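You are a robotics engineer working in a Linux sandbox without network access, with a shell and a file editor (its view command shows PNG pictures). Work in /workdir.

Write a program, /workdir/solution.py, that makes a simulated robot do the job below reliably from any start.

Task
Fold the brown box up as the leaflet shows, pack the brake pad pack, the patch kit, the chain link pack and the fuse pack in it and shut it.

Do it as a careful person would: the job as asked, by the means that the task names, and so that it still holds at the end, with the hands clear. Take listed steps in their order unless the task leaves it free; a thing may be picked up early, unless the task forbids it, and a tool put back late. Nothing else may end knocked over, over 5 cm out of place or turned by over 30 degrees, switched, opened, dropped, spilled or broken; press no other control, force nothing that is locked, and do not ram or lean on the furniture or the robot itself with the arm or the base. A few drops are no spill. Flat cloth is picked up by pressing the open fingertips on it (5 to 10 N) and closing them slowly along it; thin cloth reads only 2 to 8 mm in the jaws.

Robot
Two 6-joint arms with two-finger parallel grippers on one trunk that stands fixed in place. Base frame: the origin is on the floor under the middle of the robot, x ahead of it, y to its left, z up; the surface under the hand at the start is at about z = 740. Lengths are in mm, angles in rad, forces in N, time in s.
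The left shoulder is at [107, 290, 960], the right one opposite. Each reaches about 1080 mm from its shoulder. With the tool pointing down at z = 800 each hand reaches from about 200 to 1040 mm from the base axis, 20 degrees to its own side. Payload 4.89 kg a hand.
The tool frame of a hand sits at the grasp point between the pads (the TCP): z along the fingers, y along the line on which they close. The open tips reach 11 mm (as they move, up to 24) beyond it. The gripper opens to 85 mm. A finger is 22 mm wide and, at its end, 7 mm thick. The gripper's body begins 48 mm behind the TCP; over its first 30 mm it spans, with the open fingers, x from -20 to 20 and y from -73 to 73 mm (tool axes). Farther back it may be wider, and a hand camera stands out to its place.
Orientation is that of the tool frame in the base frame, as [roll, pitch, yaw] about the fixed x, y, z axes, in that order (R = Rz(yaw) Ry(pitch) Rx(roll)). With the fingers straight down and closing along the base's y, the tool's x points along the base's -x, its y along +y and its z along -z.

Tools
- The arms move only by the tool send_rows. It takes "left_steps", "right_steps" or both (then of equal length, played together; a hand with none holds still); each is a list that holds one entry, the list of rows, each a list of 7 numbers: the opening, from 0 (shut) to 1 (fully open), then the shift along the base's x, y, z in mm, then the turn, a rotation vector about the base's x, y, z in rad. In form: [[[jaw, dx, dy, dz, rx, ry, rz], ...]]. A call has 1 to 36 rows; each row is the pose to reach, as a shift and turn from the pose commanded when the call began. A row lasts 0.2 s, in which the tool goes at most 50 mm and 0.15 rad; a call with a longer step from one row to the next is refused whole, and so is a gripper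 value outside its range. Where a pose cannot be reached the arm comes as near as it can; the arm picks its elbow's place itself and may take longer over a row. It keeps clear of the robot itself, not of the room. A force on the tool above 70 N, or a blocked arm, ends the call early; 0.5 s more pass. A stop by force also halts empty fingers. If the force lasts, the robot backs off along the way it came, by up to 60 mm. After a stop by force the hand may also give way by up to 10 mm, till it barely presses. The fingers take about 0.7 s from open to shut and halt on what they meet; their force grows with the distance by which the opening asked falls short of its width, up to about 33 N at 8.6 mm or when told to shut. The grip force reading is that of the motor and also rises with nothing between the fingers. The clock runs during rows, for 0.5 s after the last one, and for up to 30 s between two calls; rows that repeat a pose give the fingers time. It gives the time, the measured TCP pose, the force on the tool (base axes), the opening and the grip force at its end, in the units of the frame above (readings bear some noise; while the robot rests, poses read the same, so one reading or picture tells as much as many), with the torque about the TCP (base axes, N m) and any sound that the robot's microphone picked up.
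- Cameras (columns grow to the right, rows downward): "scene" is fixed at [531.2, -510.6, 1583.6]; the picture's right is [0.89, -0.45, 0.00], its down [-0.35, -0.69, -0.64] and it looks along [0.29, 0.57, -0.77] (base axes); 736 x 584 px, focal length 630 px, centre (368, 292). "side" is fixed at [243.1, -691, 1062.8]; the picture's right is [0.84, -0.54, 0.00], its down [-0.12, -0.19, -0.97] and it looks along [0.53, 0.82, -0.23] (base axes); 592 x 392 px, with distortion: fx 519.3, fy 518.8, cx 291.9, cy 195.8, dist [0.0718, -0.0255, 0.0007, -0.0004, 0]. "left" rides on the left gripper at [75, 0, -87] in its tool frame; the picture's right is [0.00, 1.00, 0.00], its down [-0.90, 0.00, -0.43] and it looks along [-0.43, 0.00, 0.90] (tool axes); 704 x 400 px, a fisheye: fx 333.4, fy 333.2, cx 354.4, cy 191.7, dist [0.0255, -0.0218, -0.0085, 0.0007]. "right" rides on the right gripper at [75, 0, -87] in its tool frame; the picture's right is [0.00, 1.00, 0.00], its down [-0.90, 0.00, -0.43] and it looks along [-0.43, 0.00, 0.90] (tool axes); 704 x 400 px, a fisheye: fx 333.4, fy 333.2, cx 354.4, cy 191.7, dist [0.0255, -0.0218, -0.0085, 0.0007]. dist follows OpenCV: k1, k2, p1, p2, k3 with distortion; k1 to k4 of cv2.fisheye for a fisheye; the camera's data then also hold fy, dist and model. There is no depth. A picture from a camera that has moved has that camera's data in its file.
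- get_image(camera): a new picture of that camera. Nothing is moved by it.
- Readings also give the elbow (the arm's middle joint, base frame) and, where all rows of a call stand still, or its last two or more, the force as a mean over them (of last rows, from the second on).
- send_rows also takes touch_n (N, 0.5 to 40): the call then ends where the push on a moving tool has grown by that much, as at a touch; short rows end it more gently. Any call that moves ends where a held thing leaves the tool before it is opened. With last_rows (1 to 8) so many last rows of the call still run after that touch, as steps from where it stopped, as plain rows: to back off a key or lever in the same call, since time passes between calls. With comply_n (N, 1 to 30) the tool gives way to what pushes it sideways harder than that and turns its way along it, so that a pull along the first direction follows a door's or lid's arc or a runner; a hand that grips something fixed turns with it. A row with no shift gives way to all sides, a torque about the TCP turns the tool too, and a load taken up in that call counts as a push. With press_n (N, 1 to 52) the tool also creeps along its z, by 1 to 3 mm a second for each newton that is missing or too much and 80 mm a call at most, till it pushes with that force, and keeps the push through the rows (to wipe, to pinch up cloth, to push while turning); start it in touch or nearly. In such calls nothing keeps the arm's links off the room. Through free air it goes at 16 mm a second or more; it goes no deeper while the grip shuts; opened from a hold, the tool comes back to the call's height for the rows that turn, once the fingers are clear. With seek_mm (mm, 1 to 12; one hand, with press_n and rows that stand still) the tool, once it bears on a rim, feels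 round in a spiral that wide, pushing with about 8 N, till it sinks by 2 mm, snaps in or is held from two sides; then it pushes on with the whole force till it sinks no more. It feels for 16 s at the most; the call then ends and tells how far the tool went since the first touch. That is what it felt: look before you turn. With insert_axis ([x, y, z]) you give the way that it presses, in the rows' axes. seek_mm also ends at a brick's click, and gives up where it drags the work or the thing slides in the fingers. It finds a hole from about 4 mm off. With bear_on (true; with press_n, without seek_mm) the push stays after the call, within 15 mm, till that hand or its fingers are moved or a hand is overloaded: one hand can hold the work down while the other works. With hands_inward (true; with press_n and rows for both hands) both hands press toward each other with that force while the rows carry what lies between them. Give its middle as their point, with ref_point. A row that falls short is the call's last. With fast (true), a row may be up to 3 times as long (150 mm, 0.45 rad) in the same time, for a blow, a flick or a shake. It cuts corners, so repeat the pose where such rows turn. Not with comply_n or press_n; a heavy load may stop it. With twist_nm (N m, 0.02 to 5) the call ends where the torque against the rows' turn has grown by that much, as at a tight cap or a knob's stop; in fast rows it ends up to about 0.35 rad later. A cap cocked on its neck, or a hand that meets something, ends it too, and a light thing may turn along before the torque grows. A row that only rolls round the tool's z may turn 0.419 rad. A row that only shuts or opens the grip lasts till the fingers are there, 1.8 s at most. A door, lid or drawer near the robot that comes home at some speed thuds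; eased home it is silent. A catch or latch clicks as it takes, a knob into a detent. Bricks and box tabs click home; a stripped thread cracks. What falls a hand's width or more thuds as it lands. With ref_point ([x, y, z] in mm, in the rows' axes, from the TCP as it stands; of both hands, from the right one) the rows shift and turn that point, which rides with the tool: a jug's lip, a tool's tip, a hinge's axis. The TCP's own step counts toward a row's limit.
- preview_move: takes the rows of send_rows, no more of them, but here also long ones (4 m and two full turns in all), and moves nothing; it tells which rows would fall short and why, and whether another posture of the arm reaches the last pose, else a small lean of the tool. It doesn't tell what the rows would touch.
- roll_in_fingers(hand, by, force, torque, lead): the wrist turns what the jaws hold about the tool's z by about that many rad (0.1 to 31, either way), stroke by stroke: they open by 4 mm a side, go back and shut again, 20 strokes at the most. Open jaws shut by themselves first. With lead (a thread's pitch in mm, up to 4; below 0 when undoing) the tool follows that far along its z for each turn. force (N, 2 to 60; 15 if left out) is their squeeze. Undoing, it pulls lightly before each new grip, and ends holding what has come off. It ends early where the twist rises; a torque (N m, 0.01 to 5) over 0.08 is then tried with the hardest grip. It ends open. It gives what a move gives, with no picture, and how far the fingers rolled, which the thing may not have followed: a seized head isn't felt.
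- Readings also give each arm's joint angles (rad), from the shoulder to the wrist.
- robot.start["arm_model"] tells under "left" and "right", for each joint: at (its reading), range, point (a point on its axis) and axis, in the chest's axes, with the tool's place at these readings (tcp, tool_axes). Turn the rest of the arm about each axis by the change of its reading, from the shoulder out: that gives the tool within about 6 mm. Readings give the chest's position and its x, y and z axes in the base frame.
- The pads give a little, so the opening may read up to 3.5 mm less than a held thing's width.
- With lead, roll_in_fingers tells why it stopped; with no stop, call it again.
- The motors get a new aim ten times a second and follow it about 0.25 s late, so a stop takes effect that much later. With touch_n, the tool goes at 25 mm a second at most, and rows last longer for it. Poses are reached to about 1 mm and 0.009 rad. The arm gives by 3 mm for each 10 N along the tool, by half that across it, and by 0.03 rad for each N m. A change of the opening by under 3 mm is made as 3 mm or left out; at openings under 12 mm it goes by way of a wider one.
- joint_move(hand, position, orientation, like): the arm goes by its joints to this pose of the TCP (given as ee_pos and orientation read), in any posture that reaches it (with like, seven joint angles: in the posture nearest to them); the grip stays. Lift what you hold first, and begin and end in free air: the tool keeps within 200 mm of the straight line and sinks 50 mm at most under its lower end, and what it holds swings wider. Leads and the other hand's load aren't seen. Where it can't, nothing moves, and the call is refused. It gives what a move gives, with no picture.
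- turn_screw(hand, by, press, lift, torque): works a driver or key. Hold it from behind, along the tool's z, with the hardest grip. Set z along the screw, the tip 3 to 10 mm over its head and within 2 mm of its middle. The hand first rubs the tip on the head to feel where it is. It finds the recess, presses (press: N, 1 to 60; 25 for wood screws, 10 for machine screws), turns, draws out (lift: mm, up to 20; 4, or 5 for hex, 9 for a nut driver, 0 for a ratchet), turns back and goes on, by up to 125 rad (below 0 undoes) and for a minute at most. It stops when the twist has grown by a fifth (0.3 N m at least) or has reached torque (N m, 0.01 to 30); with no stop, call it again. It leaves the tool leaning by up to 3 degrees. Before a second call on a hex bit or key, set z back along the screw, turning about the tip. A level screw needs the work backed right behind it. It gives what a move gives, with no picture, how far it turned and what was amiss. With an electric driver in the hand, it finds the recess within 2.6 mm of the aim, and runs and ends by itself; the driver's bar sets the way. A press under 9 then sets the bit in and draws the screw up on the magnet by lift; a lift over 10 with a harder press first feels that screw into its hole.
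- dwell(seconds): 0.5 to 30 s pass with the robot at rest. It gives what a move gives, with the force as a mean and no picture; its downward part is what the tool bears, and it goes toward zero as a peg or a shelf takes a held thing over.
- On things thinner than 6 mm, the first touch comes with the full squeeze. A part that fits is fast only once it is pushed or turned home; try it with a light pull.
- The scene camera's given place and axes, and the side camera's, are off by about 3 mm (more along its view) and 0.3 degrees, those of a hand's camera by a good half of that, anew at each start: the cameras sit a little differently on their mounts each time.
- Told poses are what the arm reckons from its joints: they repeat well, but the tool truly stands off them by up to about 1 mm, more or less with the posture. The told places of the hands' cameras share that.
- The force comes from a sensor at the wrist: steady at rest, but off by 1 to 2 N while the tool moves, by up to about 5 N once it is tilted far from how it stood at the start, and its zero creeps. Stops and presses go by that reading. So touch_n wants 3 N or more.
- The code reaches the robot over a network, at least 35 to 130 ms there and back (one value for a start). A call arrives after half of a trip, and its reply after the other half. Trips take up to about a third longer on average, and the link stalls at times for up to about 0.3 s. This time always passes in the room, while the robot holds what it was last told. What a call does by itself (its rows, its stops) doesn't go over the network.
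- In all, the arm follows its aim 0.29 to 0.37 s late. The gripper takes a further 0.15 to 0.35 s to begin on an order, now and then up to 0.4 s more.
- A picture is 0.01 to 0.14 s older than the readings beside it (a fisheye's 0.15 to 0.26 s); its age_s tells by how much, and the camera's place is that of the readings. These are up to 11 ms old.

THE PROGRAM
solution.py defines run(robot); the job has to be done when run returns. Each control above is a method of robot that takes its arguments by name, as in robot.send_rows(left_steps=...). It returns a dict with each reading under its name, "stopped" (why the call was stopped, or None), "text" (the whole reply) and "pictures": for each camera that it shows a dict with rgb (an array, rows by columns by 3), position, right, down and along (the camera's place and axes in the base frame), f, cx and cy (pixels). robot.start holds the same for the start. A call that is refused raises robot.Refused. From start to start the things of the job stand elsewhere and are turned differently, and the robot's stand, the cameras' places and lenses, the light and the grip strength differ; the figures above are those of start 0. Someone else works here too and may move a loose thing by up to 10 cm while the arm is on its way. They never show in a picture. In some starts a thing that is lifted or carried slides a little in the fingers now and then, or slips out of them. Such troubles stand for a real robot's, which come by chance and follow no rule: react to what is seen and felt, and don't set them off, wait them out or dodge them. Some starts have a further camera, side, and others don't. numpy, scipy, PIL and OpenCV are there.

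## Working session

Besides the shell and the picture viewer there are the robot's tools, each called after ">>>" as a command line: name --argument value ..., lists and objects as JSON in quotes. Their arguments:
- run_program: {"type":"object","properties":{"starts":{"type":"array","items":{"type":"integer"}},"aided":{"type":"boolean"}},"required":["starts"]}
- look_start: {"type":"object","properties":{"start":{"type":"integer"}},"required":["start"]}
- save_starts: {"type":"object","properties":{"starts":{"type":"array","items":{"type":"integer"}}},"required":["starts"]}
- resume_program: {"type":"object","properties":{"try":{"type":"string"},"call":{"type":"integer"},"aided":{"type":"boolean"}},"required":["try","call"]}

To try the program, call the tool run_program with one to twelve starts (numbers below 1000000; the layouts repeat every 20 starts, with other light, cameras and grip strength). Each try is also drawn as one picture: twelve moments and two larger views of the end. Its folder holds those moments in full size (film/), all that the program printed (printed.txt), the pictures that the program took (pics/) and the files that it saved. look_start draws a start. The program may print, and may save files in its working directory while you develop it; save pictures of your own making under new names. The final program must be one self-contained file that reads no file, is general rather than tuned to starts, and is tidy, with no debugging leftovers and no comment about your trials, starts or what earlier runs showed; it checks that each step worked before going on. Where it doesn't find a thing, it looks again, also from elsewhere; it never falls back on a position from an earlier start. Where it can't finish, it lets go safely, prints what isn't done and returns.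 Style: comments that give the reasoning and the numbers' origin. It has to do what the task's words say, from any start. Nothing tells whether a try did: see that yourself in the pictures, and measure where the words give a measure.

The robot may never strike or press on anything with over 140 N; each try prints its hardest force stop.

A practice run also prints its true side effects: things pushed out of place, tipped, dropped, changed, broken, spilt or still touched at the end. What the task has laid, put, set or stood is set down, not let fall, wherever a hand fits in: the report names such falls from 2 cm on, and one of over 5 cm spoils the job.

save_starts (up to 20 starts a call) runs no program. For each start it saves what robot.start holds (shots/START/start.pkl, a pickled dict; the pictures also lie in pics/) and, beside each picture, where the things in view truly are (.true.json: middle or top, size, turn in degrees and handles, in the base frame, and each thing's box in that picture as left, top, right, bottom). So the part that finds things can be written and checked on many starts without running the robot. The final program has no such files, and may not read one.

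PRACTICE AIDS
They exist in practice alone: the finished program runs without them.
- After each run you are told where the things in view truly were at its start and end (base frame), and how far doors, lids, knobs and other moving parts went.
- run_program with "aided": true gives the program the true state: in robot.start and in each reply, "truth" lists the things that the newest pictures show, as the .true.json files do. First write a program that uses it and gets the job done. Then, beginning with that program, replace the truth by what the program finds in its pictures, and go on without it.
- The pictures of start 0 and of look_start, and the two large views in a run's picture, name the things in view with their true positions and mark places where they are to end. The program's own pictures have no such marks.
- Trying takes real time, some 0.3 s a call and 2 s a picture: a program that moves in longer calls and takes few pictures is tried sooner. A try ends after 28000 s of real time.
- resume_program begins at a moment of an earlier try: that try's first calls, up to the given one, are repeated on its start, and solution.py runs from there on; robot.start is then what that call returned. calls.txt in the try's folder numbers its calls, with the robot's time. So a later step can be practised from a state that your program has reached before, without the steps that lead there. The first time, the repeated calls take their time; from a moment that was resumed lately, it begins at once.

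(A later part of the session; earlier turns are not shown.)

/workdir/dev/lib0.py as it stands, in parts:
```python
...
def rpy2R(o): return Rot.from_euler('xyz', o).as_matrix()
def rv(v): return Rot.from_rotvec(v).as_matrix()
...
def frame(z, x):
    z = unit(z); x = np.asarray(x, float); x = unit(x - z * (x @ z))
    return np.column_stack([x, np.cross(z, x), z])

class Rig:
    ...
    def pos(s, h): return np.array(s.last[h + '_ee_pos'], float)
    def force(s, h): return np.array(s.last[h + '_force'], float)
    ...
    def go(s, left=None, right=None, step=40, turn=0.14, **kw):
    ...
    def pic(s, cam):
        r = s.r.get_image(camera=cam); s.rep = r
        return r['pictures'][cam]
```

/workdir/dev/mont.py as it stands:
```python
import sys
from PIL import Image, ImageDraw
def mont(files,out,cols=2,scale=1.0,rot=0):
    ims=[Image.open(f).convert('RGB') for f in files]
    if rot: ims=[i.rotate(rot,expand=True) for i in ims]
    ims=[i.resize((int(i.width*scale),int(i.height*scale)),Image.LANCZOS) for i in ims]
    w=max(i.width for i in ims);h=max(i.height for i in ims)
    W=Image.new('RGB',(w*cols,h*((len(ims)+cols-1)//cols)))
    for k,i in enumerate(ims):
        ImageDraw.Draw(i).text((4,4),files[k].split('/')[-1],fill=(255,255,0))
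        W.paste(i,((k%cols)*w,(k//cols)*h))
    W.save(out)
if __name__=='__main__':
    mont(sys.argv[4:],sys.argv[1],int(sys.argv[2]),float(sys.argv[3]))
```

View /workdir/v/a.png

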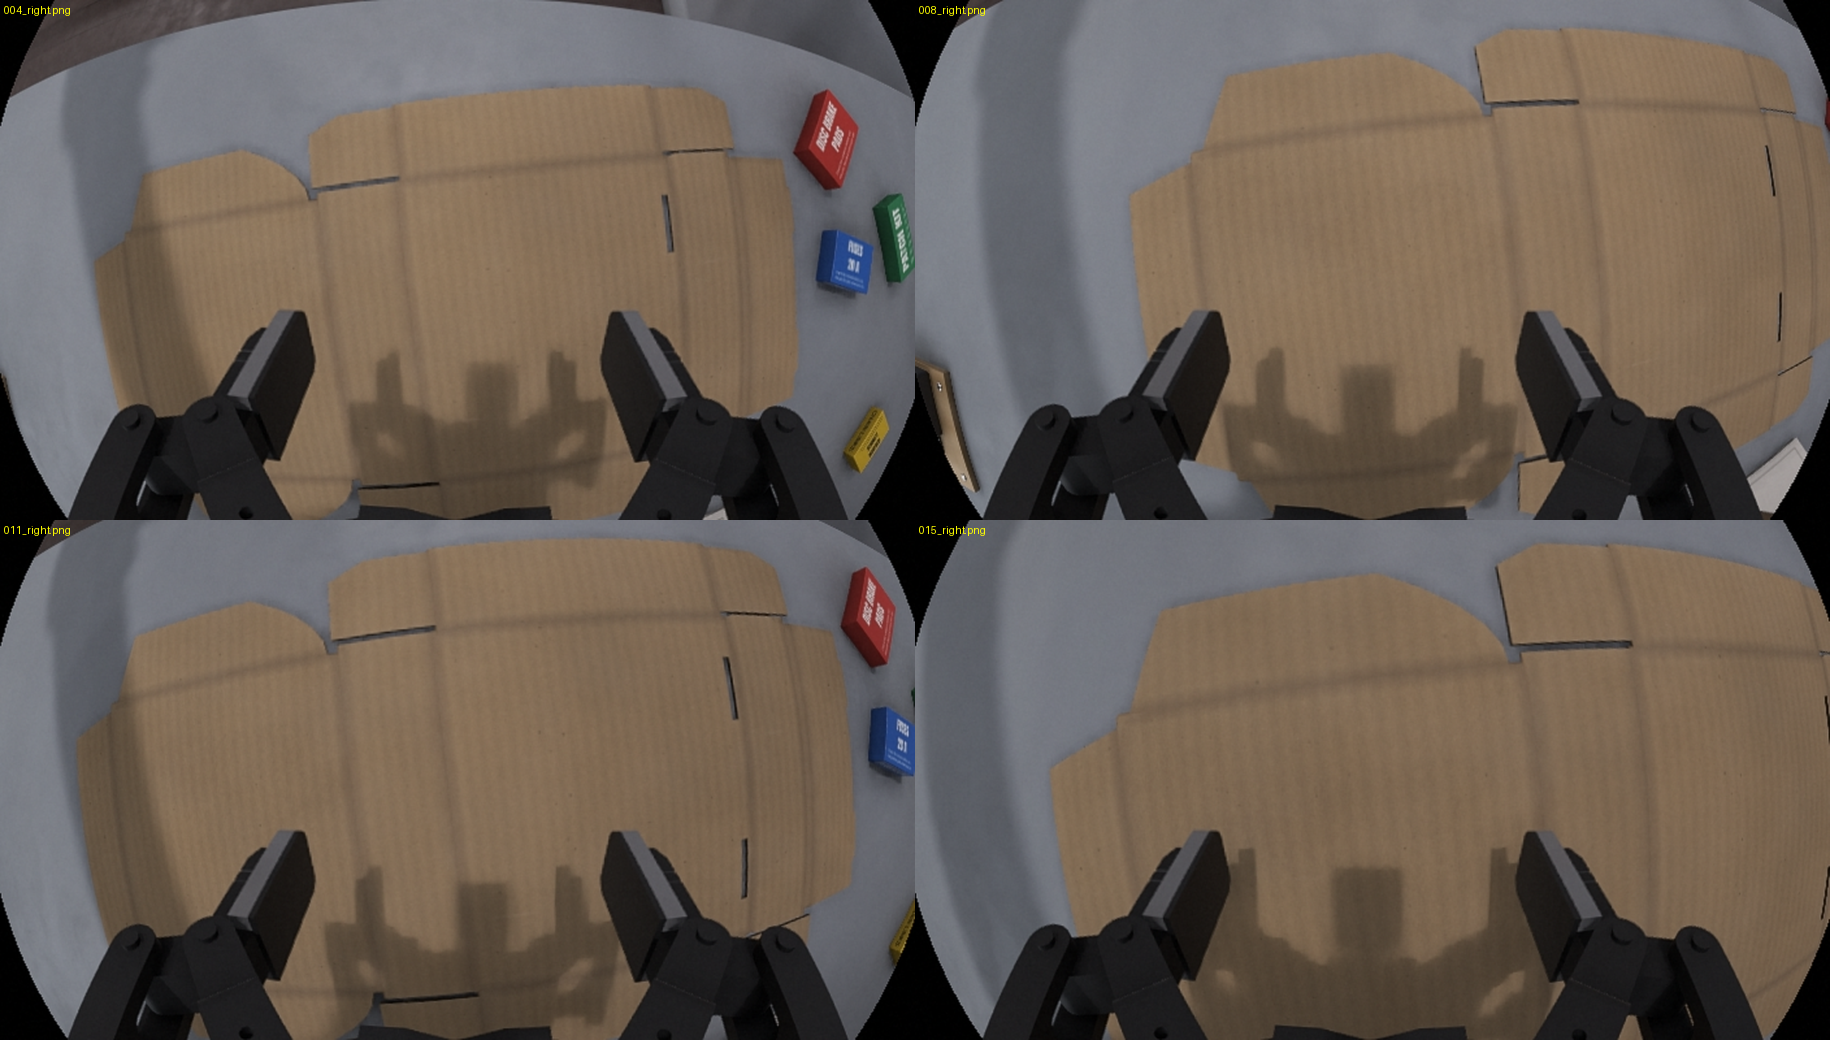

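View /workdir/v/b.png

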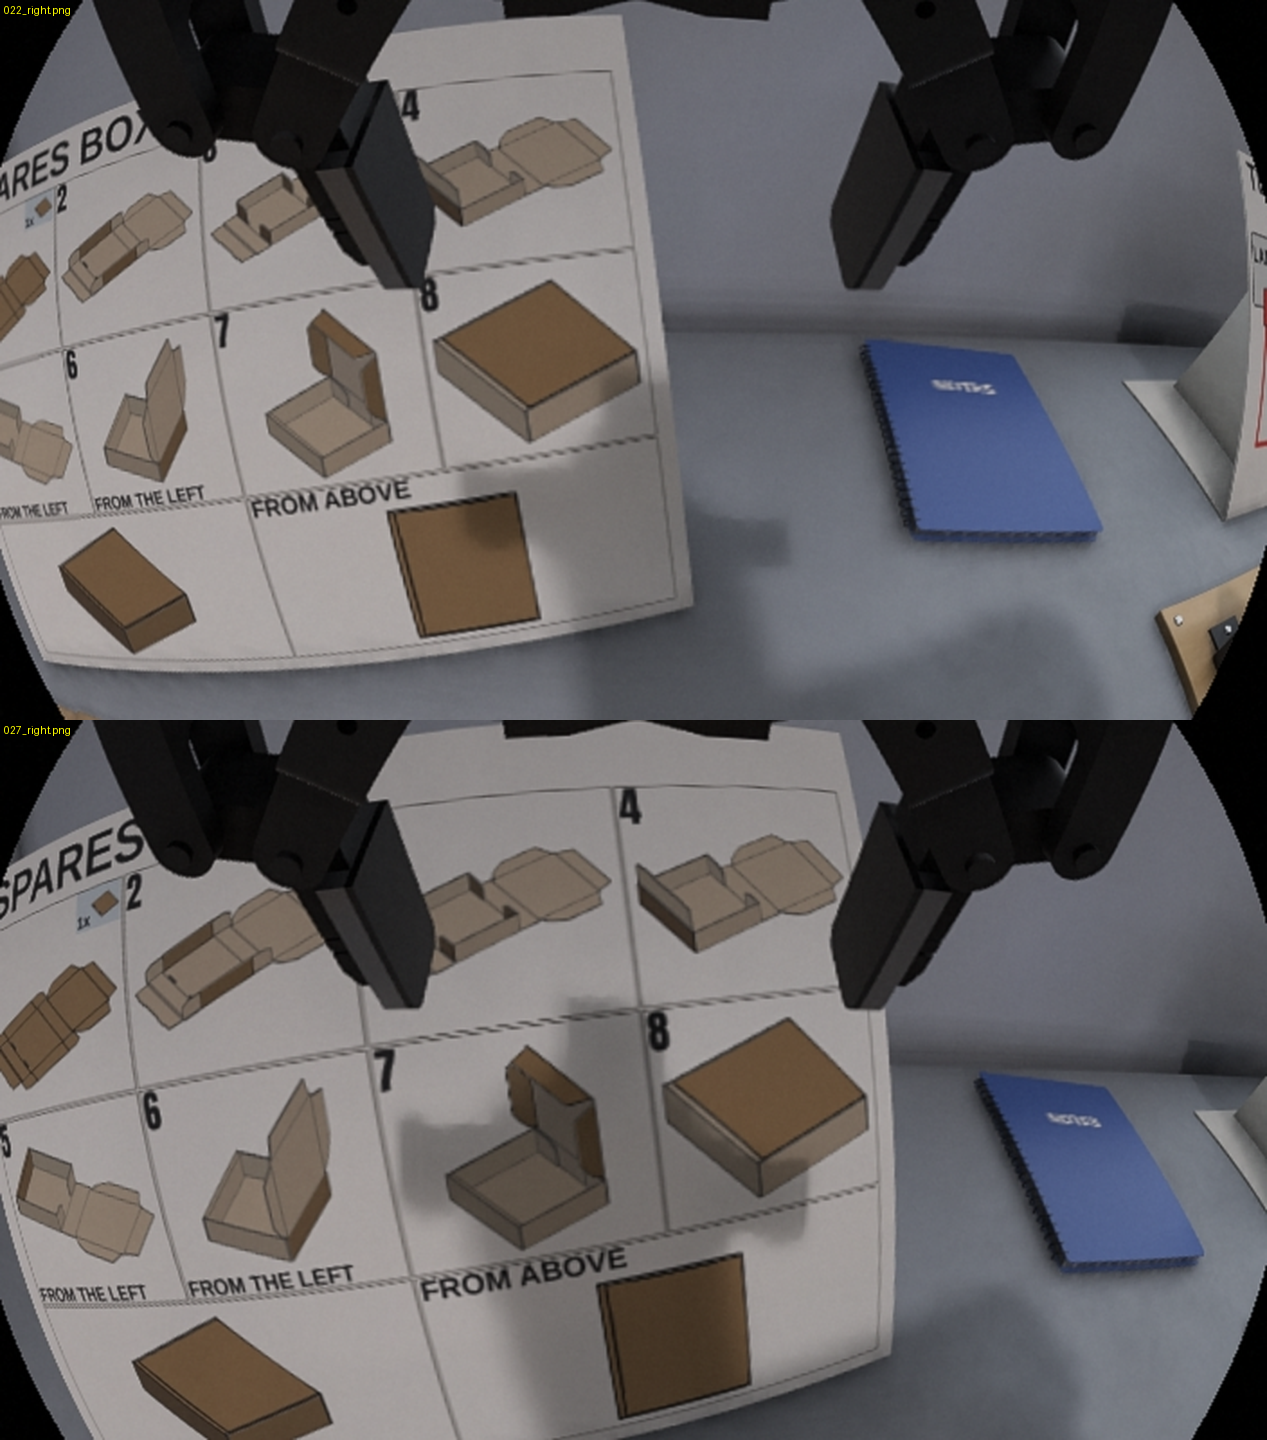

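```bash
cd /workdir; cat > dev/cam.py <<'E'
import json, numpy as np, cv2
from PIL import Image
def load(path):
    p=json.load(open(path[:-4]+'.json'))
    for k in ('position','right','down','along','dist'):
        if k in p: p[k]=np.array(p[k],float)
    p['rgb']=np.array(Image.open(path).convert('RGB'))
    return p
def project(p,X):
    X=np.asarray(X,float)-p['position']
    x,y,z=X@p['right'],X@p['down'],X@p['along']
    fx=p['f'];fy=p.get('fy',fx);m=p.get('model')
    if m=='fisheye':
        r=np.hypot(x,y)+1e-9;t=np.arctan2(r,z);k=p['dist'];t2=t*t
        s=t*(1+t2*(k[0]+t2*(k[1]+t2*(k[2]+t2*k[3]))))/r
        a,b=x*s,y*s
    else:
        a,b=x/z,y/z
        if m:
            k=p['dist'];r2=a*a+b*b;s=1+r2*(k[0]+r2*(k[1]+r2*k[4]))
            a,b=a*s+2*k[2]*a*b+k[3]*(r2+2*a*a),b*s+k[2]*(r2+2*b*b)+2*k[3]*a*b
    return np.stack([fx*a+p['cx'],fy*b+p['cy']],-1)
def warp(p,o,u,v,ur,vr,res):
    U,V=np.meshgrid(np.arange(ur[0],ur[1],res),np.arange(vr[0],vr[1],res))
    X=np.asarray(o)+U[...,None]*np.asarray(u)+V[...,None]*np.asarray(v)
    q=project(p,X).astype(np.float32)
    return cv2.remap(p['rgb'],q[...,0]-0.5,q[...,1]-0.5,cv2.INTER_CUBIC)
E
python3 -c "
import sys; sys.path.insert(0,'dev')
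from cam import *
a=np.radians(6.75);u=np.array([np.cos(a),np.sin(a),0]);v=np.array([-np.sin(a),np.cos(a),0])
outs=[]
for f,vr in [('008',(-350,-60)),('011',(-80,210))]:
    p=load(f'runs/002_start0/pics/{f}_right.png')
    im=warp(p,[745.3,79,742.8],v,u,vr,(-160,20),0.2).copy()
    for x in range(-350,210,10):
        if vr[0]<=x<vr[1]:
            X=int((x-vr[0])*5); cv2.line(im,(X,0),(X,im.shape[0]),(0,255,255) if x%50==0 else (90,160,160),1)
            if x%20==0: cv2.putText(im,str(x),(X+2,12),0,0.4,(255,255,255))
    for y in range(-160,20,10):
        Y=int((y+160)*5); cv2.line(im,(0,Y),(im.shape[1],Y),(0,255,255) if y%50==0 else (90,160,160),1); cv2.putText(im,str(y),(0,Y+12),0,0.4,(255,255,255))
    outs.append(im)
Image.fromarray(np.vstack(outs)).save('v/a.png')
"
```

```text
(no output)
```

View /workdir/v/a.png

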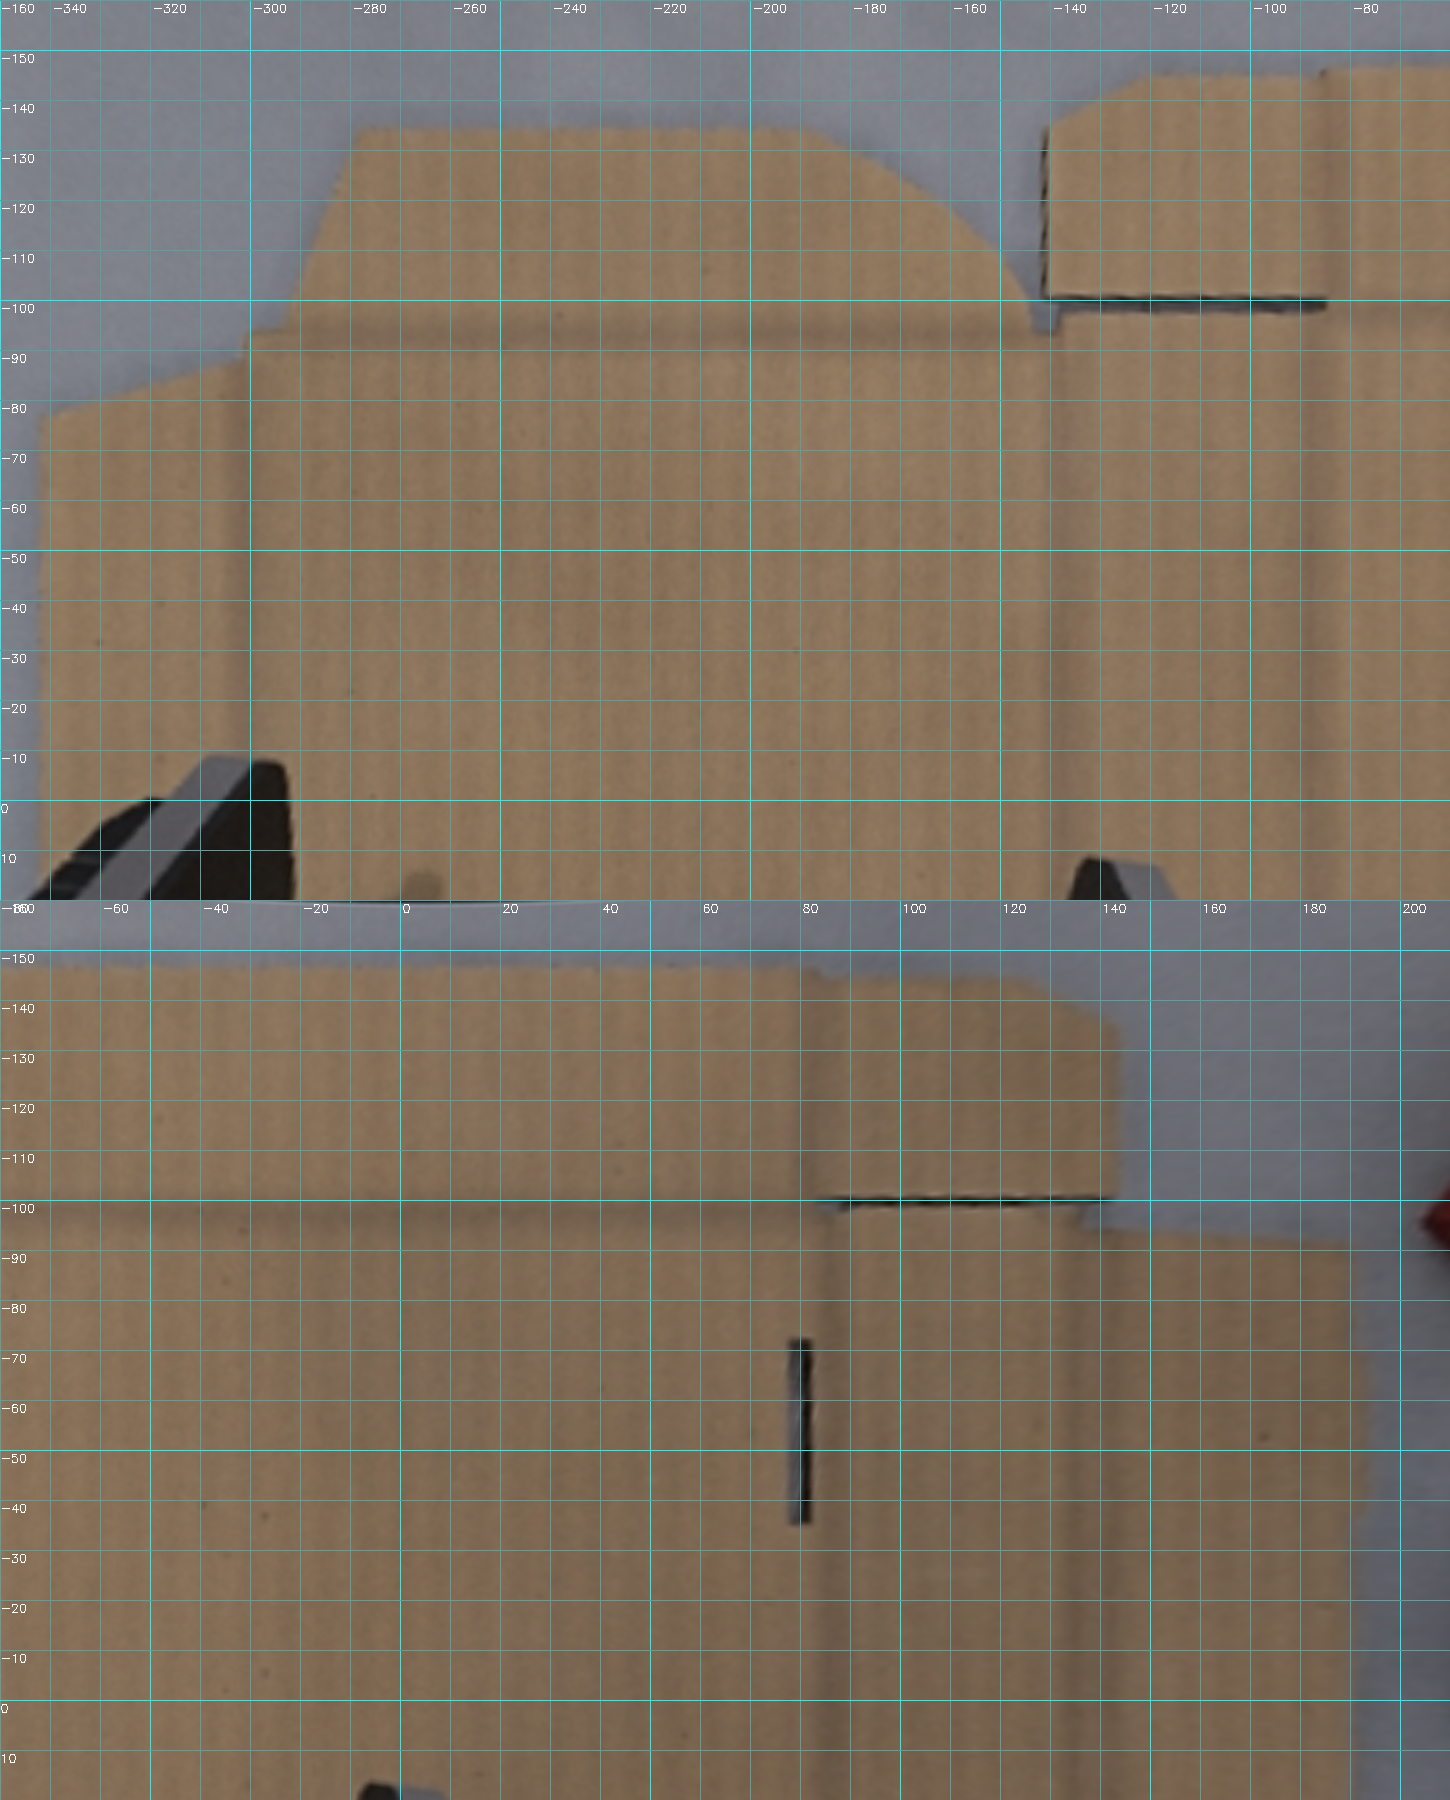

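```bash
cd /workdir; cat >> dev/lib0.py <<'E'

Z = np.array([0, 0, 1.])
def ext(w):
    return 11 + math.sqrt(57.5 ** 2 - (37 - (85.4 - w) / 2) ** 2) - 44
class Box:
    def __init__(s, c, yaw):
        s.o = np.array([c[0], c[1], 740.]); s.yaw = yaw; s.R = rv([0, 0, yaw])
    def P(s, u, v, z): return s.o + s.R @ np.array([u, v, z], float)
    def D(s, u, v, z): return s.R @ np.array([u, v, z], float)
    def inv(s, p): return s.R.T @ (np.asarray(p, float) - s.o)
def tr(rep):
    t = rep.get('truth', [])
    if isinstance(t, dict): t = t['things']
    return {x['name']: x for x in t}
def truebox(rep):
    T = tr(rep); b = T['brown box']; c = np.array(b['centre'][:2])
    yaw = math.radians(b['yaw'] + 180); yaw = (yaw + math.pi) % (2 * math.pi) - math.pi
    return Box(c, yaw)
def angs(rep):
    T = tr(rep)
    s = ' '.join('%s=%.0f' % (''.join(w[0] for w in n.split()[2:]) + n[-1], t['now']) for n, t in sorted(T.items()) if 'now' in t and 'brown' in n)
    if 'brown box' in T: s += ' box %s %s tilt %s' % (T['brown box']['centre'], T['brown box']['yaw'], T['brown box'].get('tilt'))
    return s
def tcp(tip, R, w=0): return np.asarray(tip, float) - R[:, 2] * ext(w)
E
cat > dev/e2.py <<'E'
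def run(robot):
    g = Rig(robot)
    B = truebox(robot.start)
    def log(tag, h='right'):
        r = g.last
        tip = B.inv(g.pos(h) + rpy2R(r[h + '_orientation'])[:, 2] * ext(0))
        print(tag, 't', r['t'], 'tip', tip.round(1), 'FR', (B.R.T @ g.force('right')).round(1), 'FL', (B.R.T @ g.force('left')).round(1), angs(r))
    RL = frame(B.D(0, -0.5, -0.87), B.D(-1, 0, 0))
    RR = frame(B.D(0, 0, -1), B.D(-1, 0, 0))
    g.go(left=[(tcp(B.P(40, 60, 120), RL), RL, 0), (tcp(B.P(40, 60, 20), RL), RL, 0)], right=[(tcp(B.P(-165, -30, 120), RR), RR, 0), (tcp(B.P(-165, -30, 15), RR), RR, 0)])
    print(g.last['text'])
    g.go(left=[(g.p['left'] - 25 * Z, None)], touch_n=4); log('L touch', 'left'); print(g.last['text'])
    g.go(left=[(g.p['left'] - 3 * Z, None), (None, None), (None, None)]); log('L press', 'left')
    g.go(right=[(g.p['right'] - 25 * Z, None)], touch_n=3, step=2); log('R touch')
    g.go(right=[(None, None)] * 3); log('R still')
    z0 = B.inv(g.pos('right'))[2] - ext(0)
    for dz in (0.5, 0.5, 0.5):
        g.go(right=[(g.p['right'] + dz * Z, None)] + [(None, None)] * 3); log('R up')
        if g.force('right')[2] < 1.2: break
    z0 = B.inv(g.p['right'])[2] - ext(0)
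    g.pic('scene'); g.pic('side'); g.pic('right'); g.pic('left')
    def at(u, z): return tcp(B.P(u - 11, -30, z), RR)
    for u in (-147, -146, -145, -144.5, -144):
        g.go(right=[(at(u, z0), None)] + [(None, None)] * 2); log('in')
    L = 47.5
    for a in (4, 8, 15, 25, 35, 45, 60, 75, 90):
        t = math.radians(a)
        g.go(right=[(at(-96.5 - L * math.cos(t), z0 + (L - a / 10) * math.sin(t)), None)] + [(None, None)] * 2, step=3); log('arc %d' % a)
        if a in (15, 45, 90): g.pic('scene'); g.pic('side'); g.pic('left'); print(angs(g.rep))
    for u in (-96.5, -85, -75, -65):
        g.go(right=[(at(u, 38), None)] + [(None, None)] * 2, step=3); log('over')
        g.go(right=[(at(-145, 38), None)] + [(None, None)] * 2, step=8); log('back')
    g.last = robot.dwell(seconds=5); log('wait')
    g.pic('scene'); g.pic('side'); g.pic('left'); print(angs(g.rep))
E
cat dev/lib0.py dev/e2.py > solution.py
```

```text
(no output)
```

>>> run_program --starts '[4]' --aided true

```text
start 4: the program ran to its end; ended at 71 s after 45 calls; force stops 0; side effects: spares box is still touched; picture: runs/003_start4/film.png
truly, at the start (base frame, mm): brown box middle [545.0, 73.0, 741.0], turned -171.0 degrees; brake pad pack middle [493.0, 322.0, 750.0], turned 130.0 degrees; brown box inside top [545.0, 71.0, 743.0], turned -171.0 degrees; patch kit middle [657.0, 532.0, 750.0], turned -102.0 degrees; chain link pack middle [714.0, 300.0, 749.0], turned -15.0 degrees; fuse pack middle [586.0, 395.0, 749.0], turned -88.0 degrees; brown box back wall middle [563.0, -37.0, 741.0], turned to -0.0 degrees (shut 90.0, open 0.0); brown box left back ear middle [682.0, -17.0, 741.0], turned to 0.0 degrees (shut 90.0, open 0.0); brown box right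 back ear middle [443.0, -56.0, 741.0], turned to 0.0 degrees (shut 90.0, open 0.0); brown box left side middle [664.0, 92.0, 741.0], turned to 0.0 degrees (shut 90.0, open 0.0); brown box inner wall middle [518.0, 237.0, 741.0], turned to -0.0 degrees (shut 90.0, open 0.0); brown box right side middle [425.0, 53.0, 741.0], turned to 0.0 degrees (shut 90.0, open 0.0); brown box lid middle [580.0, -142.0, 741.0], turned to 0.0 degrees (shut 90.0, open 0.0); brown box wall top middle [522.0, 210.0, 741.0], turned to -0.0 degrees (shut 90.0, open 0.0); brown box front wall middle [527.0, 182.0, 741.0], turned to -0.0 degrees (shut 90.0, open 0.0); brown box left lid wing middle [690.0, -127.0, 741.0], turned to 0.0 degrees (shut 90.0, open 0.0)
truly, at the end (base frame, mm): brown box middle [546.0, 73.0, 741.0], turned -171.0 degrees; brake pad pack middle [493.0, 322.0, 750.0], turned 130.0 degrees; brown box inside top [546.0, 71.0, 743.0], turned -171.0 degrees; patch kit middle [657.0, 532.0, 750.0], turned -102.0 degrees; chain link pack middle [714.0, 300.0, 749.0], turned -15.0 degrees; fuse pack middle [586.0, 395.0, 749.0], turned -88.0 degrees; brown box front wall middle [527.0, 182.0, 741.0], turned to 0.0 degrees (shut 90.0, open 0.0); brown box right side middle [426.0, 53.0, 742.0], turned to 0.3 degrees (shut 90.0, open 0.0); brown box wall top middle [523.0, 210.0, 742.0], turned to -0.0 degrees (shut 90.0, open 0.0); brown box left front ear middle [647.0, 203.0, 741.0], turned to 0.0 degrees (shut 90.0, open 0.0); brown box inner wall middle [518.0, 237.0, 742.0], turned to -0.0 degrees (shut 90.0, open 0.0); brown box right back ear middle [444.0, -56.0, 742.0], turned to -0.0 degrees (shut 90.0, open 0.0); brown box left side middle [665.0, 93.0,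 741.0], turned to 0.0 degrees (shut 90.0, open 0.0); brown box right front ear middle [408.0, 164.0, 742.0], turned to -0.0 degrees (shut 90.0, open 0.0); brown box back wall middle [564.0, -37.0, 741.0], turned to 0.0 degrees (shut 90.0, open 0.0); brown box left back ear middle [683.0, -17.0, 742.0], turned to 0.0 degrees (shut 90.0, open 0.0)
truly, parts that move: brown box back wall turns from 90 (shut) to 0 (open) degrees: -0 at the start, -0 to -0 on the way, 0 at the end; brown box left back ear turns from 90 (shut) to 0 (open) degrees: 0 at the start, 0 to 0 on the way, 0 at the end; brown box right back ear turns from 90 (shut) to 0 (open) degrees: 0 at the start, 0 to 0 on the way, -0 at the end; brown box left side turns from 90 (shut) to 0 (open) degrees: 0 at the start, 0 to 0 on the way, 0 at the end; brown box inner wall turns from 90 (shut) to 0 (open) degrees: -0 at the start, -0 to -0 on the way, -0 at the end; brown box right side turns from 90 (shut) to 0 (open) degrees: 0 at the start, 0 to 0.3 on the way, 0.3 at the end; brown box lid turns from 90 (shut) to 0 (open) degrees: 0 at the start, 0 to 0 on the way, 0 at the end; brown box wall top turns from 90 (shut) to 0 (open) degrees: -0 at the start, -0 to -0 on the way, -0 at the end
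lt 0
bwl=0 fwl=0 iwl=-0 lber=0 lfer=0 lse=0 rber=0 rfer=0 rse=0 wtp=-0 box [546.0, 73.0, 741.0] -171.0 tilt 0
arc 60 t 30.6 tip [-131.1  -30.5   35.6] FR [-0.3  0.1 -0.1] FL [0.5 0.3 2.2] bwl=0 fwl=0 iwl=-0 lfer=0 lse=0 rber=0 rfer=0 rlwg=-0 rse=0 wtp=-0 box [546.0, 73.0, 741.0] -171.0 tilt 0
arc 75 t 32.5 tip [-119.8  -30.4   38.3] FR [-0.5 -0.  -0.1] FL [0.3 0.2 2.1] bwl=0 fwl=0 iwl=-0 lfer=0 lse=0 rber=0 rfer=0 rlwg=-0 rse=0 wtp=-0 box [546.0, 73.0, 741.0] -171.0 tilt 0
arc 90 t 34.6 tip [-108.   -30.3   38.3] FR [-0.5  0.1  0.2] FL [0.2 0.1 2.1] bwl=0 fwl=0 iwl=-0 lfer=0 lse=0 rber=0 rfer=0 rlwg=-0 rse=0 wtp=-0 box [546.0, 73.0, 741.0] -171.0 tilt 0
bwl=0 fwl=0 iwl=-0 lfer=0 lse=0 rber=0 rfer=0 rlwg=-0 rse=0 wtp=-0 box [546.0, 73.0, 741.0] -171.0 tilt 0
over t 36.3 tip [-108.   -30.3   38.3] FR [-0.3  0.   0.2] FL [0.2 0.3 2.2] bwl=0 fwl=0 iwl=-0 lfer=0 lse=0 rber=0 rfer=0 rlwg=-0 rse=0 wtp=-0 box [546.0, 73.0, 741.0] -171.0 tilt 0
back t 38.8 tip [-156.6  -30.6   37.9] FR [ 0.2 -0.   0.3] FL [0.2 0.3 1.9] bwl=0 fwl=0 iwl=-0 lber=0 lfer=0 lse=0 rber=0 rfer=0 rse=0 wtp=-0 box [546.0, 73.0, 741.0] -171.0 tilt 0
over t 44.1 tip [-96.5 -30.4  38. ] FR [-0.2  0.1 -0.2] FL [0.2 0.4 2.1] bwl=0 fwl=0 iwl=-0 lber=0 lfer=0 lse=0 rber=0 rfer=0 rse=0 wtp=-0 box [546.0, 73.0, 741.0] -171.0 tilt 0
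back t 47.1 tip [-156.5  -30.1   37.7] FR [ 0.4 -0.3  0. ] FL [0.1 0.2 2. ] bwl=0 fwl=0 iwl=-0 lber=0 lfer=0 lse=0 rber=-0 rfer=0 rse=0 wtp=-0 box [546.0, 73.0, 741.0] -171.0 tilt 0
over t 53.0 tip [-86.3 -30.   37.7] FR [-0.2 -0.2 -0.2] FL [0.2 0.1 2.2] bwl=0 fwl=0 iwl=-0 lber=0 lfer=0 lse=0 rber=-0 rfer=0 rse=0 wtp=-0 box [546.0, 73.0, 741.0] -171.0 tilt 0
back t 55.9 tip [-156.5  -30.5   38.1] FR [ 0.3 -0.1  0. ] FL [0.4 0.3 2.1] bwl=0 fwl=0 iwl=-0 lber=0 lfer=0 lse=0 rber=-0 rfer=0 rse=0 wtp=-0 box [546.0, 73.0, 741.0] -171.0 tilt 0
over t 62.5 tip [-76.5 -30.3  38.1] FR [-0.3 -0.1  0.4] FL [0.  0.1 2.1] bwl=0 fwl=0 iwl=-0 lber=0 lfer=0 lse=0 rber=-0 rfer=0 rse=0 wtp=-0 box [546.0, 73.0, 741.0] -171.0 tilt 0
back t 65.6 tip [-156.1  -30.2   38. ] FR [0.3 0.1 0.3] FL [0.3 0.1 2. ] bwl=0 fwl=0 iwl=-0 lber=0 lfer=0 lse=0 rber=-0 rfer=0 rse=0 wtp=-0 box [546.0, 73.0, 741.0] -171.0 tilt 0
wait t 71.2 tip [-156.1  -30.3   38. ] FR [-0.1 -0.1  0.1] FL [0.2 0.1 2. ] bwl=0 fwl=0 iwl=-0 lber=0 lfer=0 lse=0 rber=-0 rfer=-0 rse=0 wtp=-0 box [546.0, 73.0, 741.0] -171.0 tilt 0
bwl=0 fwl=0 iwl=-0 lber=0 lfer=0 lse=0 rber=-0 rfer=-0 rse=0 wtp=-0 box [546.0, 73.0, 741.0] -171.0 tilt 0
```

```bash
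cd /workdir; grep -v -E "^(left_|right_|chest|t:)" runs/003_start4/printed.txt | head -32 | sed 's/bwl=.*box/box/' | cut -c1-200; ls runs/003_start4/pics | grep png | tr '\n' ' '
```

```text
left joints allow a turn about the tool's z of: [3.142, -2.793]
right joints allow a turn about the tool's z of: [2.443, -3.491]
STOP stopped in row 1 (left hand): the force on the tool changed by as much as was asked; the commanded pose now lies on the row's line, as far along as the tool got
L touch t 4.8 tip [39.5 59.9  4.6] FR [ 0.3 -0.6 -0.1] FL [ 0.6 -0.3  1.4] box [545.0, 73.0, 741.0] -171.0 tilt 0
left joints allow a turn about the tool's z of: [3.142, -2.793]
stopped in row 1 (left hand): the force on the tool changed by as much as was asked; the commanded pose now lies on the row's line, as far along as the tool got
L press t 6.1 tip [39.5 60.   4.2] FR [ 0.1 -0.   0.1] FL [-1.2 -0.2  6.6] box [545.0, 73.0, 741.0] -171.0 tilt 0
STOP stopped in row 11 (right hand): the force on the tool changed by as much as was asked; the commanded pose now lies on the row's line, as far along as the tool got
R touch t 8.8 tip [-165.1  -29.8   -0.6] FR [ 0.3 -0.4  0.7] FL [ 0.3 -0.5  2.3] box [545.0, 73.0, 741.0] -171.0 tilt 0
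R still t 10.2 tip [-165.2  -29.8   -0.6] FR [ 0.  -0.4  0.3] FL [ 0.3 -0.6  2.3] box [545.0, 73.0, 741.0] -171.0 tilt 0
R up t 11.7 tip [-165.2  -29.8   -0.6] FR [ 0.  -0.4  0.3] FL [ 0.4 -0.8  2.1] box [545.0, 73.0, 741.0] -171.0 tilt 0
in t 13.2 tip [-158.4  -30.5   -0.6] FR [-0.3 -0.2 -0.1] FL [ 0.2 -0.3  2.3] box [545.0, 73.0, 741.0] -171.0 tilt 0
in t 14.6 tip [-157.6  -30.5   -0.4] FR [-0.7  0.  -0.3] FL [ 0.3 -0.6  2.3] box [545.0, 73.0, 741.0] -171.0 tilt 0
in t 15.9 tip [-156.2  -30.6   -0.5] FR [-1.3  0.4 -0.4] FL [ 0.2 -0.5  2. ] box [545.0, 73.0, 741.0] -171.0 tilt 0
in t 17.2 tip [-156.2  -30.6   -0.5] FR [-1.4 -0.1 -0.3] FL [ 0.4 -0.4  2.2] box [545.0, 73.0, 741.0] -171.0 tilt 0
in t 18.5 tip [-155.7  -30.3   -0.4] FR [-1.9 -0.3  0.2] FL [0.6 0.6 2. ] box [546.0, 73.0, 741.0] -171.0 tilt 0
arc 4 t 20.1 tip [-155.9  -30.1    3.2] FR [0.  0.2 0.1] FL [0.6 0.5 2.1] box [546.0, 73.0, 741.0] -171.0 tilt 0
arc 8 t 21.6 tip [-154.6  -29.6    6.3] FR [-0.1  0.  -0.3] FL [0.3 0.2 2.3] box [546.0, 73.0, 741.0] -171.0 tilt 0
arc 15 t 23.1 tip [-153.4  -29.8   11.8] FR [-0.1  0.  -0.5] FL [0.5 0.3 2.2] box [546.0, 73.0, 741.0] -171.0 tilt 0
box [546.0, 73.0, 741.0] -171.0 tilt 0
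arc 25 t 25.0 tip [-151.1  -30.    18.5] FR [ 0.1 -0.1 -0.2] FL [0.6 0.3 2.1] box [546.0, 73.0, 741.0] -171.0 tilt 0
arc 35 t 26.7 tip [-146.7  -29.9   24.7] FR [-0.1  0.  -0.6] FL [0.4 0.3 2.1] box [546.0, 73.0, 741.0] -171.0 tilt 0
arc 45 t 28.5 tip [-141.   -30.2   30.4] FR [-0.1  0.2  0.1] FL [0.5 0.4 2.2] box [546.0, 73.0, 741.0] -171.0 tilt 0
box [546.0, 73.0, 741.0] -171.0 tilt 0
arc 60 t 30.6 tip [-131.1  -30.5   35.6] FR [-0.3  0.1 -0.1] FL [0.5 0.3 2.2] box [546.0, 73.0, 741.0] -171.0 tilt 0
arc 75 t 32.5 tip [-119.8  -30.4   38.3] FR [-0.5 -0.  -0.1] FL [0.3 0.2 2.1] box [546.0, 73.0, 741.0] -171.0 tilt 0
arc 90 t 34.6 tip [-108.   -30.3   38.3] FR [-0.5  0.1  0.2] FL [0.2 0.1 2.1] box [546.0, 73.0, 741.0] -171.0 tilt 0
box [546.0, 73.0, 741.0] -171.0 tilt 0
over t 36.3 tip [-108.   -30.3   38.3] FR [-0.3  0.   0.2] FL [0.2 0.3 2.2] box [546.0, 73.0, 741.0] -171.0 tilt 0
back t 38.8 tip [-156.6  -30.6   37.9] FR [ 0.2 -0.   0.3] FL [0.2 0.3 1.9] box [546.0, 73.0, 741.0] -171.0 tilt 0
over t 44.1 tip [-96.5 -30.4  38. ] FR [-0.2  0.1 -0.2] FL [0.2 0.4 2.1] box [546.0, 73.0, 741.0] -171.0 tilt 0
back t 47.1 tip [-156.5  -30.1   37.7] FR [ 0.4 -0.3  0. ] FL [0.1 0.2 2. ] box [546.0, 73.0, 741.0] -171.0 tilt 0
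000_left.png 000_right.png 000_scene.png 000_side.png 009_scene.png 010_side.png 011_right.png 012_left.png 023_scene.png 024_side.png 025_left.png 030_scene.png 031_side.png 032_left.png 037_scene.png 038_side.png 039_left.png 053_scene.png 054_side.png 055_left.png 
```

```bash
cd /workdir/runs/003_start4/pics; python3 /workdir/dev/mont.py /workdir/v/a.png 2 1.3 009_scene.png 010_side.png 011_right.png 012_left.png
```

```text
(no output)
```

View /workdir/v/a.png

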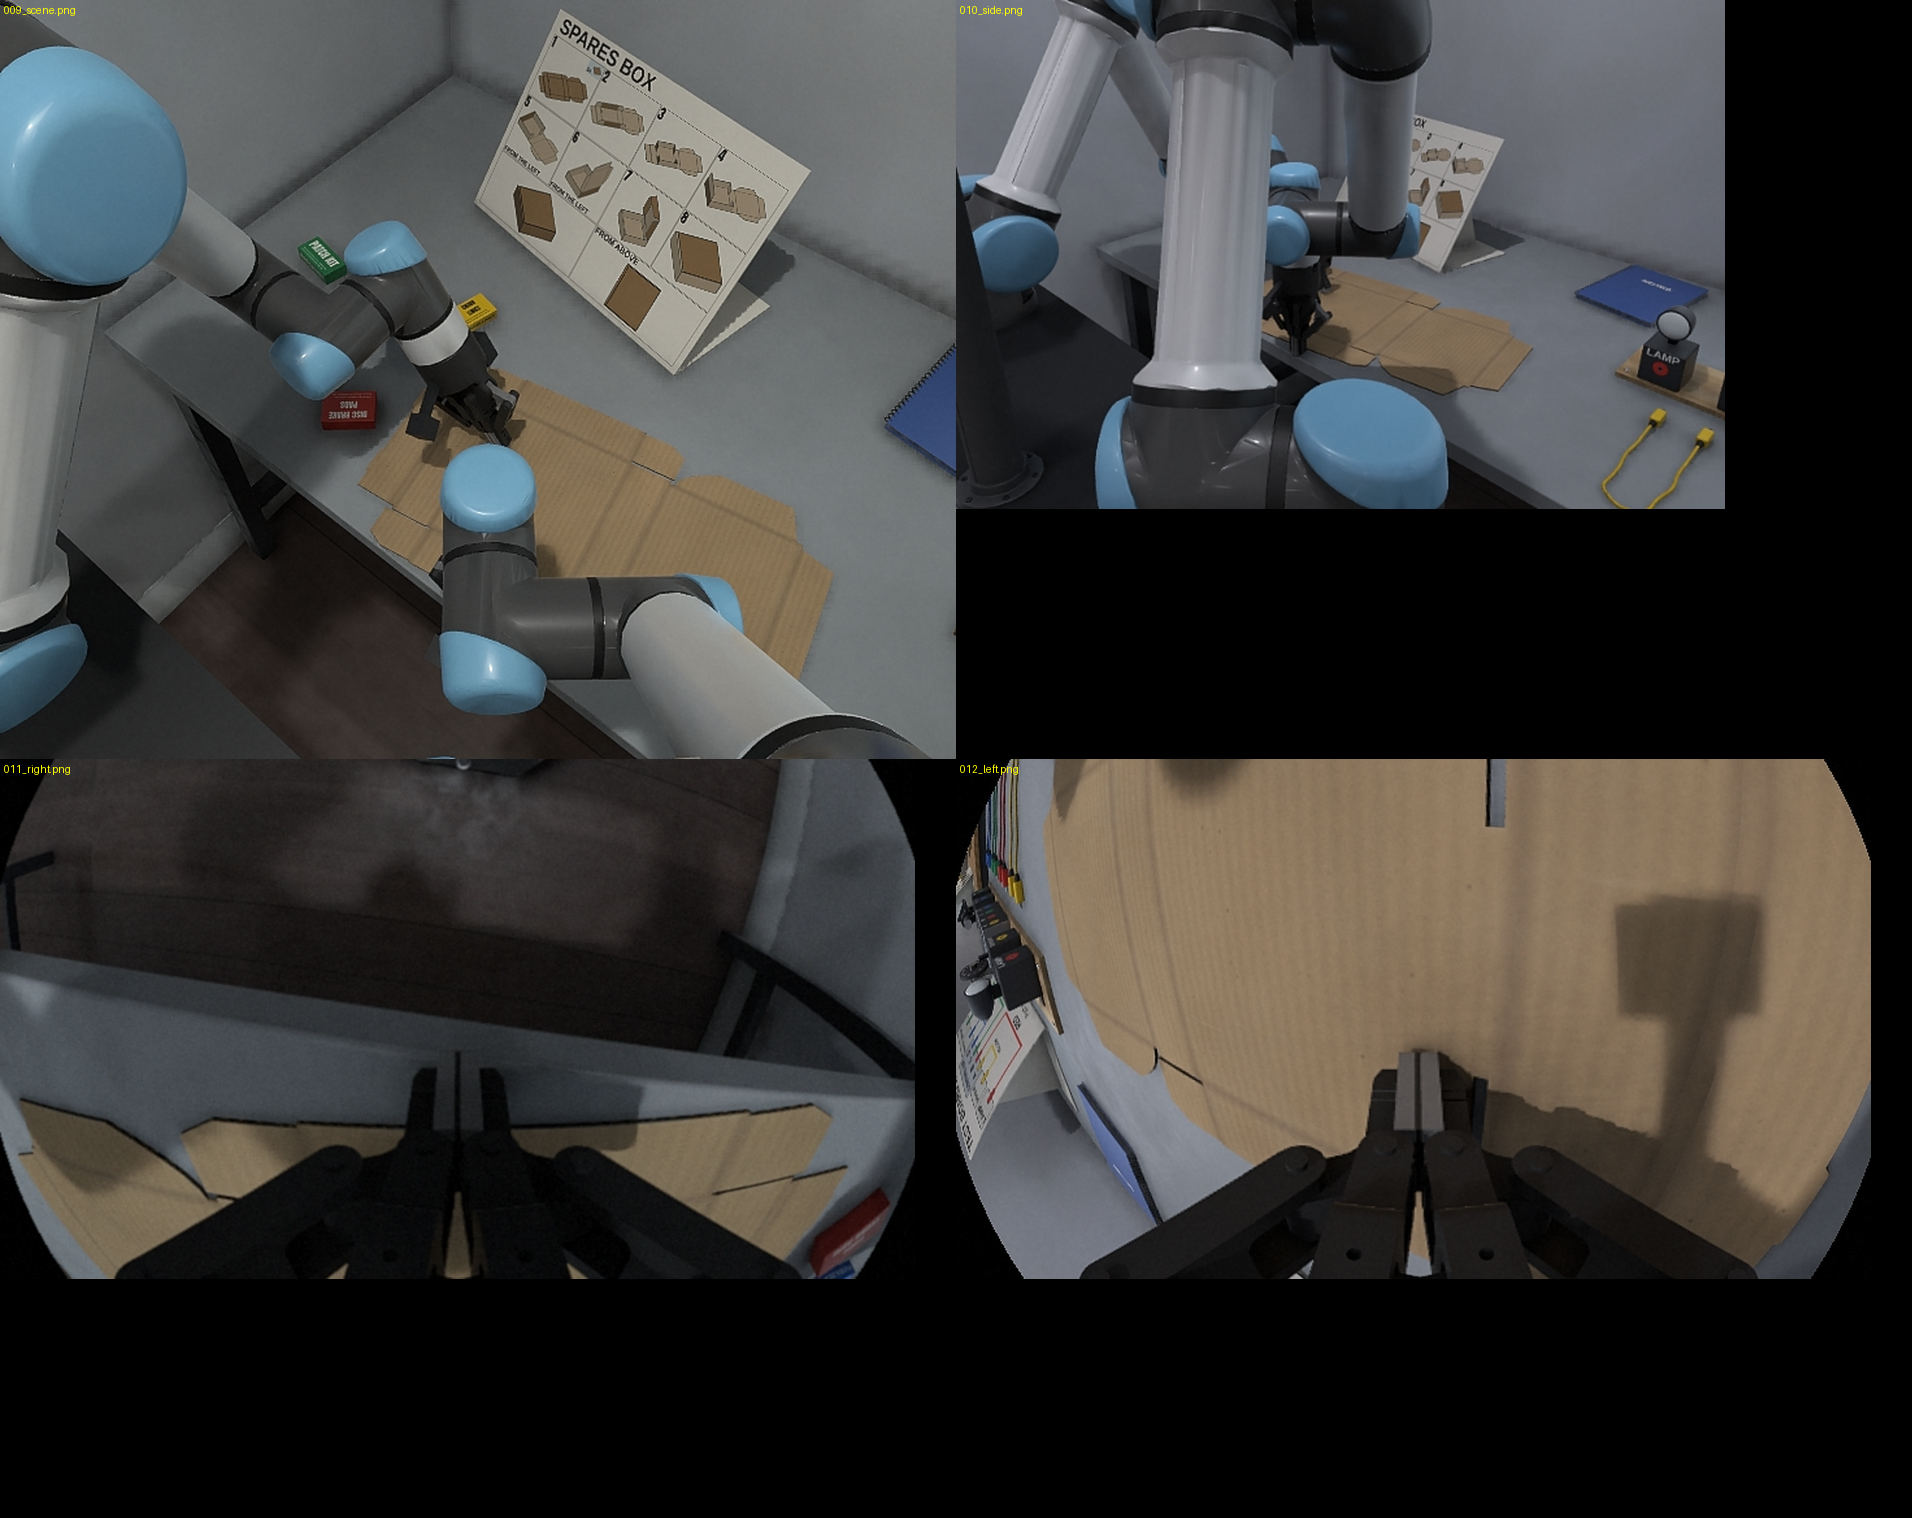

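```bash
cd /workdir; cat >> dev/lib0.py <<'E'
import builtins
_LOG = open('log.txt', 'w', buffering=1)
def print(*a): builtins.print(*a, file=_LOG)
np.set_printoptions(suppress=True, linewidth=200)
def ang(rep, *keys):
    T = tr(rep)
    s = ' '.join('%s=%s' % (k, ('%.1f' % T['brown box ' + k]['now']) if 'brown box ' + k in T else '?') for k in keys)
    if 'brown box' in T: s += ' box %s %s t%s' % (T['brown box']['centre'], T['brown box']['yaw'], T['brown box'].get('tilt'))
    return s
E
cat > dev/e2.py <<'E'
def run(robot):
    g = Rig(robot)
    B = truebox(robot.start)
    def log(tag, h='right'):
        r = g.last
        tip = B.inv(g.pos(h) + rpy2R(r[h + '_orientation'])[:, 2] * ext(0))
        print(tag, 'tip', tip.round(1), 'FR', (B.R.T @ g.force('right')).round(1), 'FL', (B.R.T @ g.force('left')).round(1), ang(r, 'right side'))
    RL = frame(B.D(0, -0.34, -0.94), B.D(-1, 0, 0))
    RR = frame(B.D(0, 0, -1), B.D(-1, 0, 0))
    g.go(left=[(tcp(B.P(40, 60, 120), RL), RL, 0), (tcp(B.P(40, 60, 8), RL), RL, 0)], right=[(tcp(B.P(-165, -30, 120), RR), RR, 0), (tcp(B.P(-165, -30, 8), RR), RR, 0)])
    g.go(left=[(None, None)] * 5, press_n=25, bear_on=True); log('L press', 'left'); print(g.last['text'][-300:])
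    g.go(right=[(g.p['right'] - 15 * Z, None)], touch_n=3, step=2); log('R touch')
    z0 = B.inv(g.p['right'])[2] - ext(0) + 0.3
    def at(u, z): return tcp(B.P(u - 11, -30, z), RR)
    for u in (-147, -145.5, -144.5, -143.5):
        g.go(right=[(at(u, z0), None)] + [(None, None)] * 2); log('in')
    L = 47
    for a in (3, 6, 10, 15, 25, 35, 45, 60, 75, 90):
        t = math.radians(a)
        g.go(right=[(at(-96.5 - L * math.cos(t), z0 + (L - a / 10) * math.sin(t)), None)] + [(None, None)] * 2, step=3); log('arc %d' % a)
        if a in (15, 45, 90): g.pic('left'); print(ang(g.rep, 'right side'))
    for u in (-96.5, -85, -75, -65):
        g.go(right=[(at(u, 34), None)] + [(None, None)] * 2, step=3); log('over')
        g.go(right=[(at(-145, 34), None)] + [(None, None)] * 2, step=8); log('back')
    g.last = robot.dwell(seconds=5); log('wait')
    g.pic('scene'); g.pic('left')
    # look at the fingertip
    RL2 = frame(B.D(0, 0, -1), B.D(-1, 0, 0))
    g.go(left=[(g.p['left'] + 200 * Z, None), ([450, 300, 1000], RL2)], right=[(g.p['right'] + 200 * Z, None)])
E
cat dev/lib0.py dev/e2.py > solution.py
```

```text
(no output)
```

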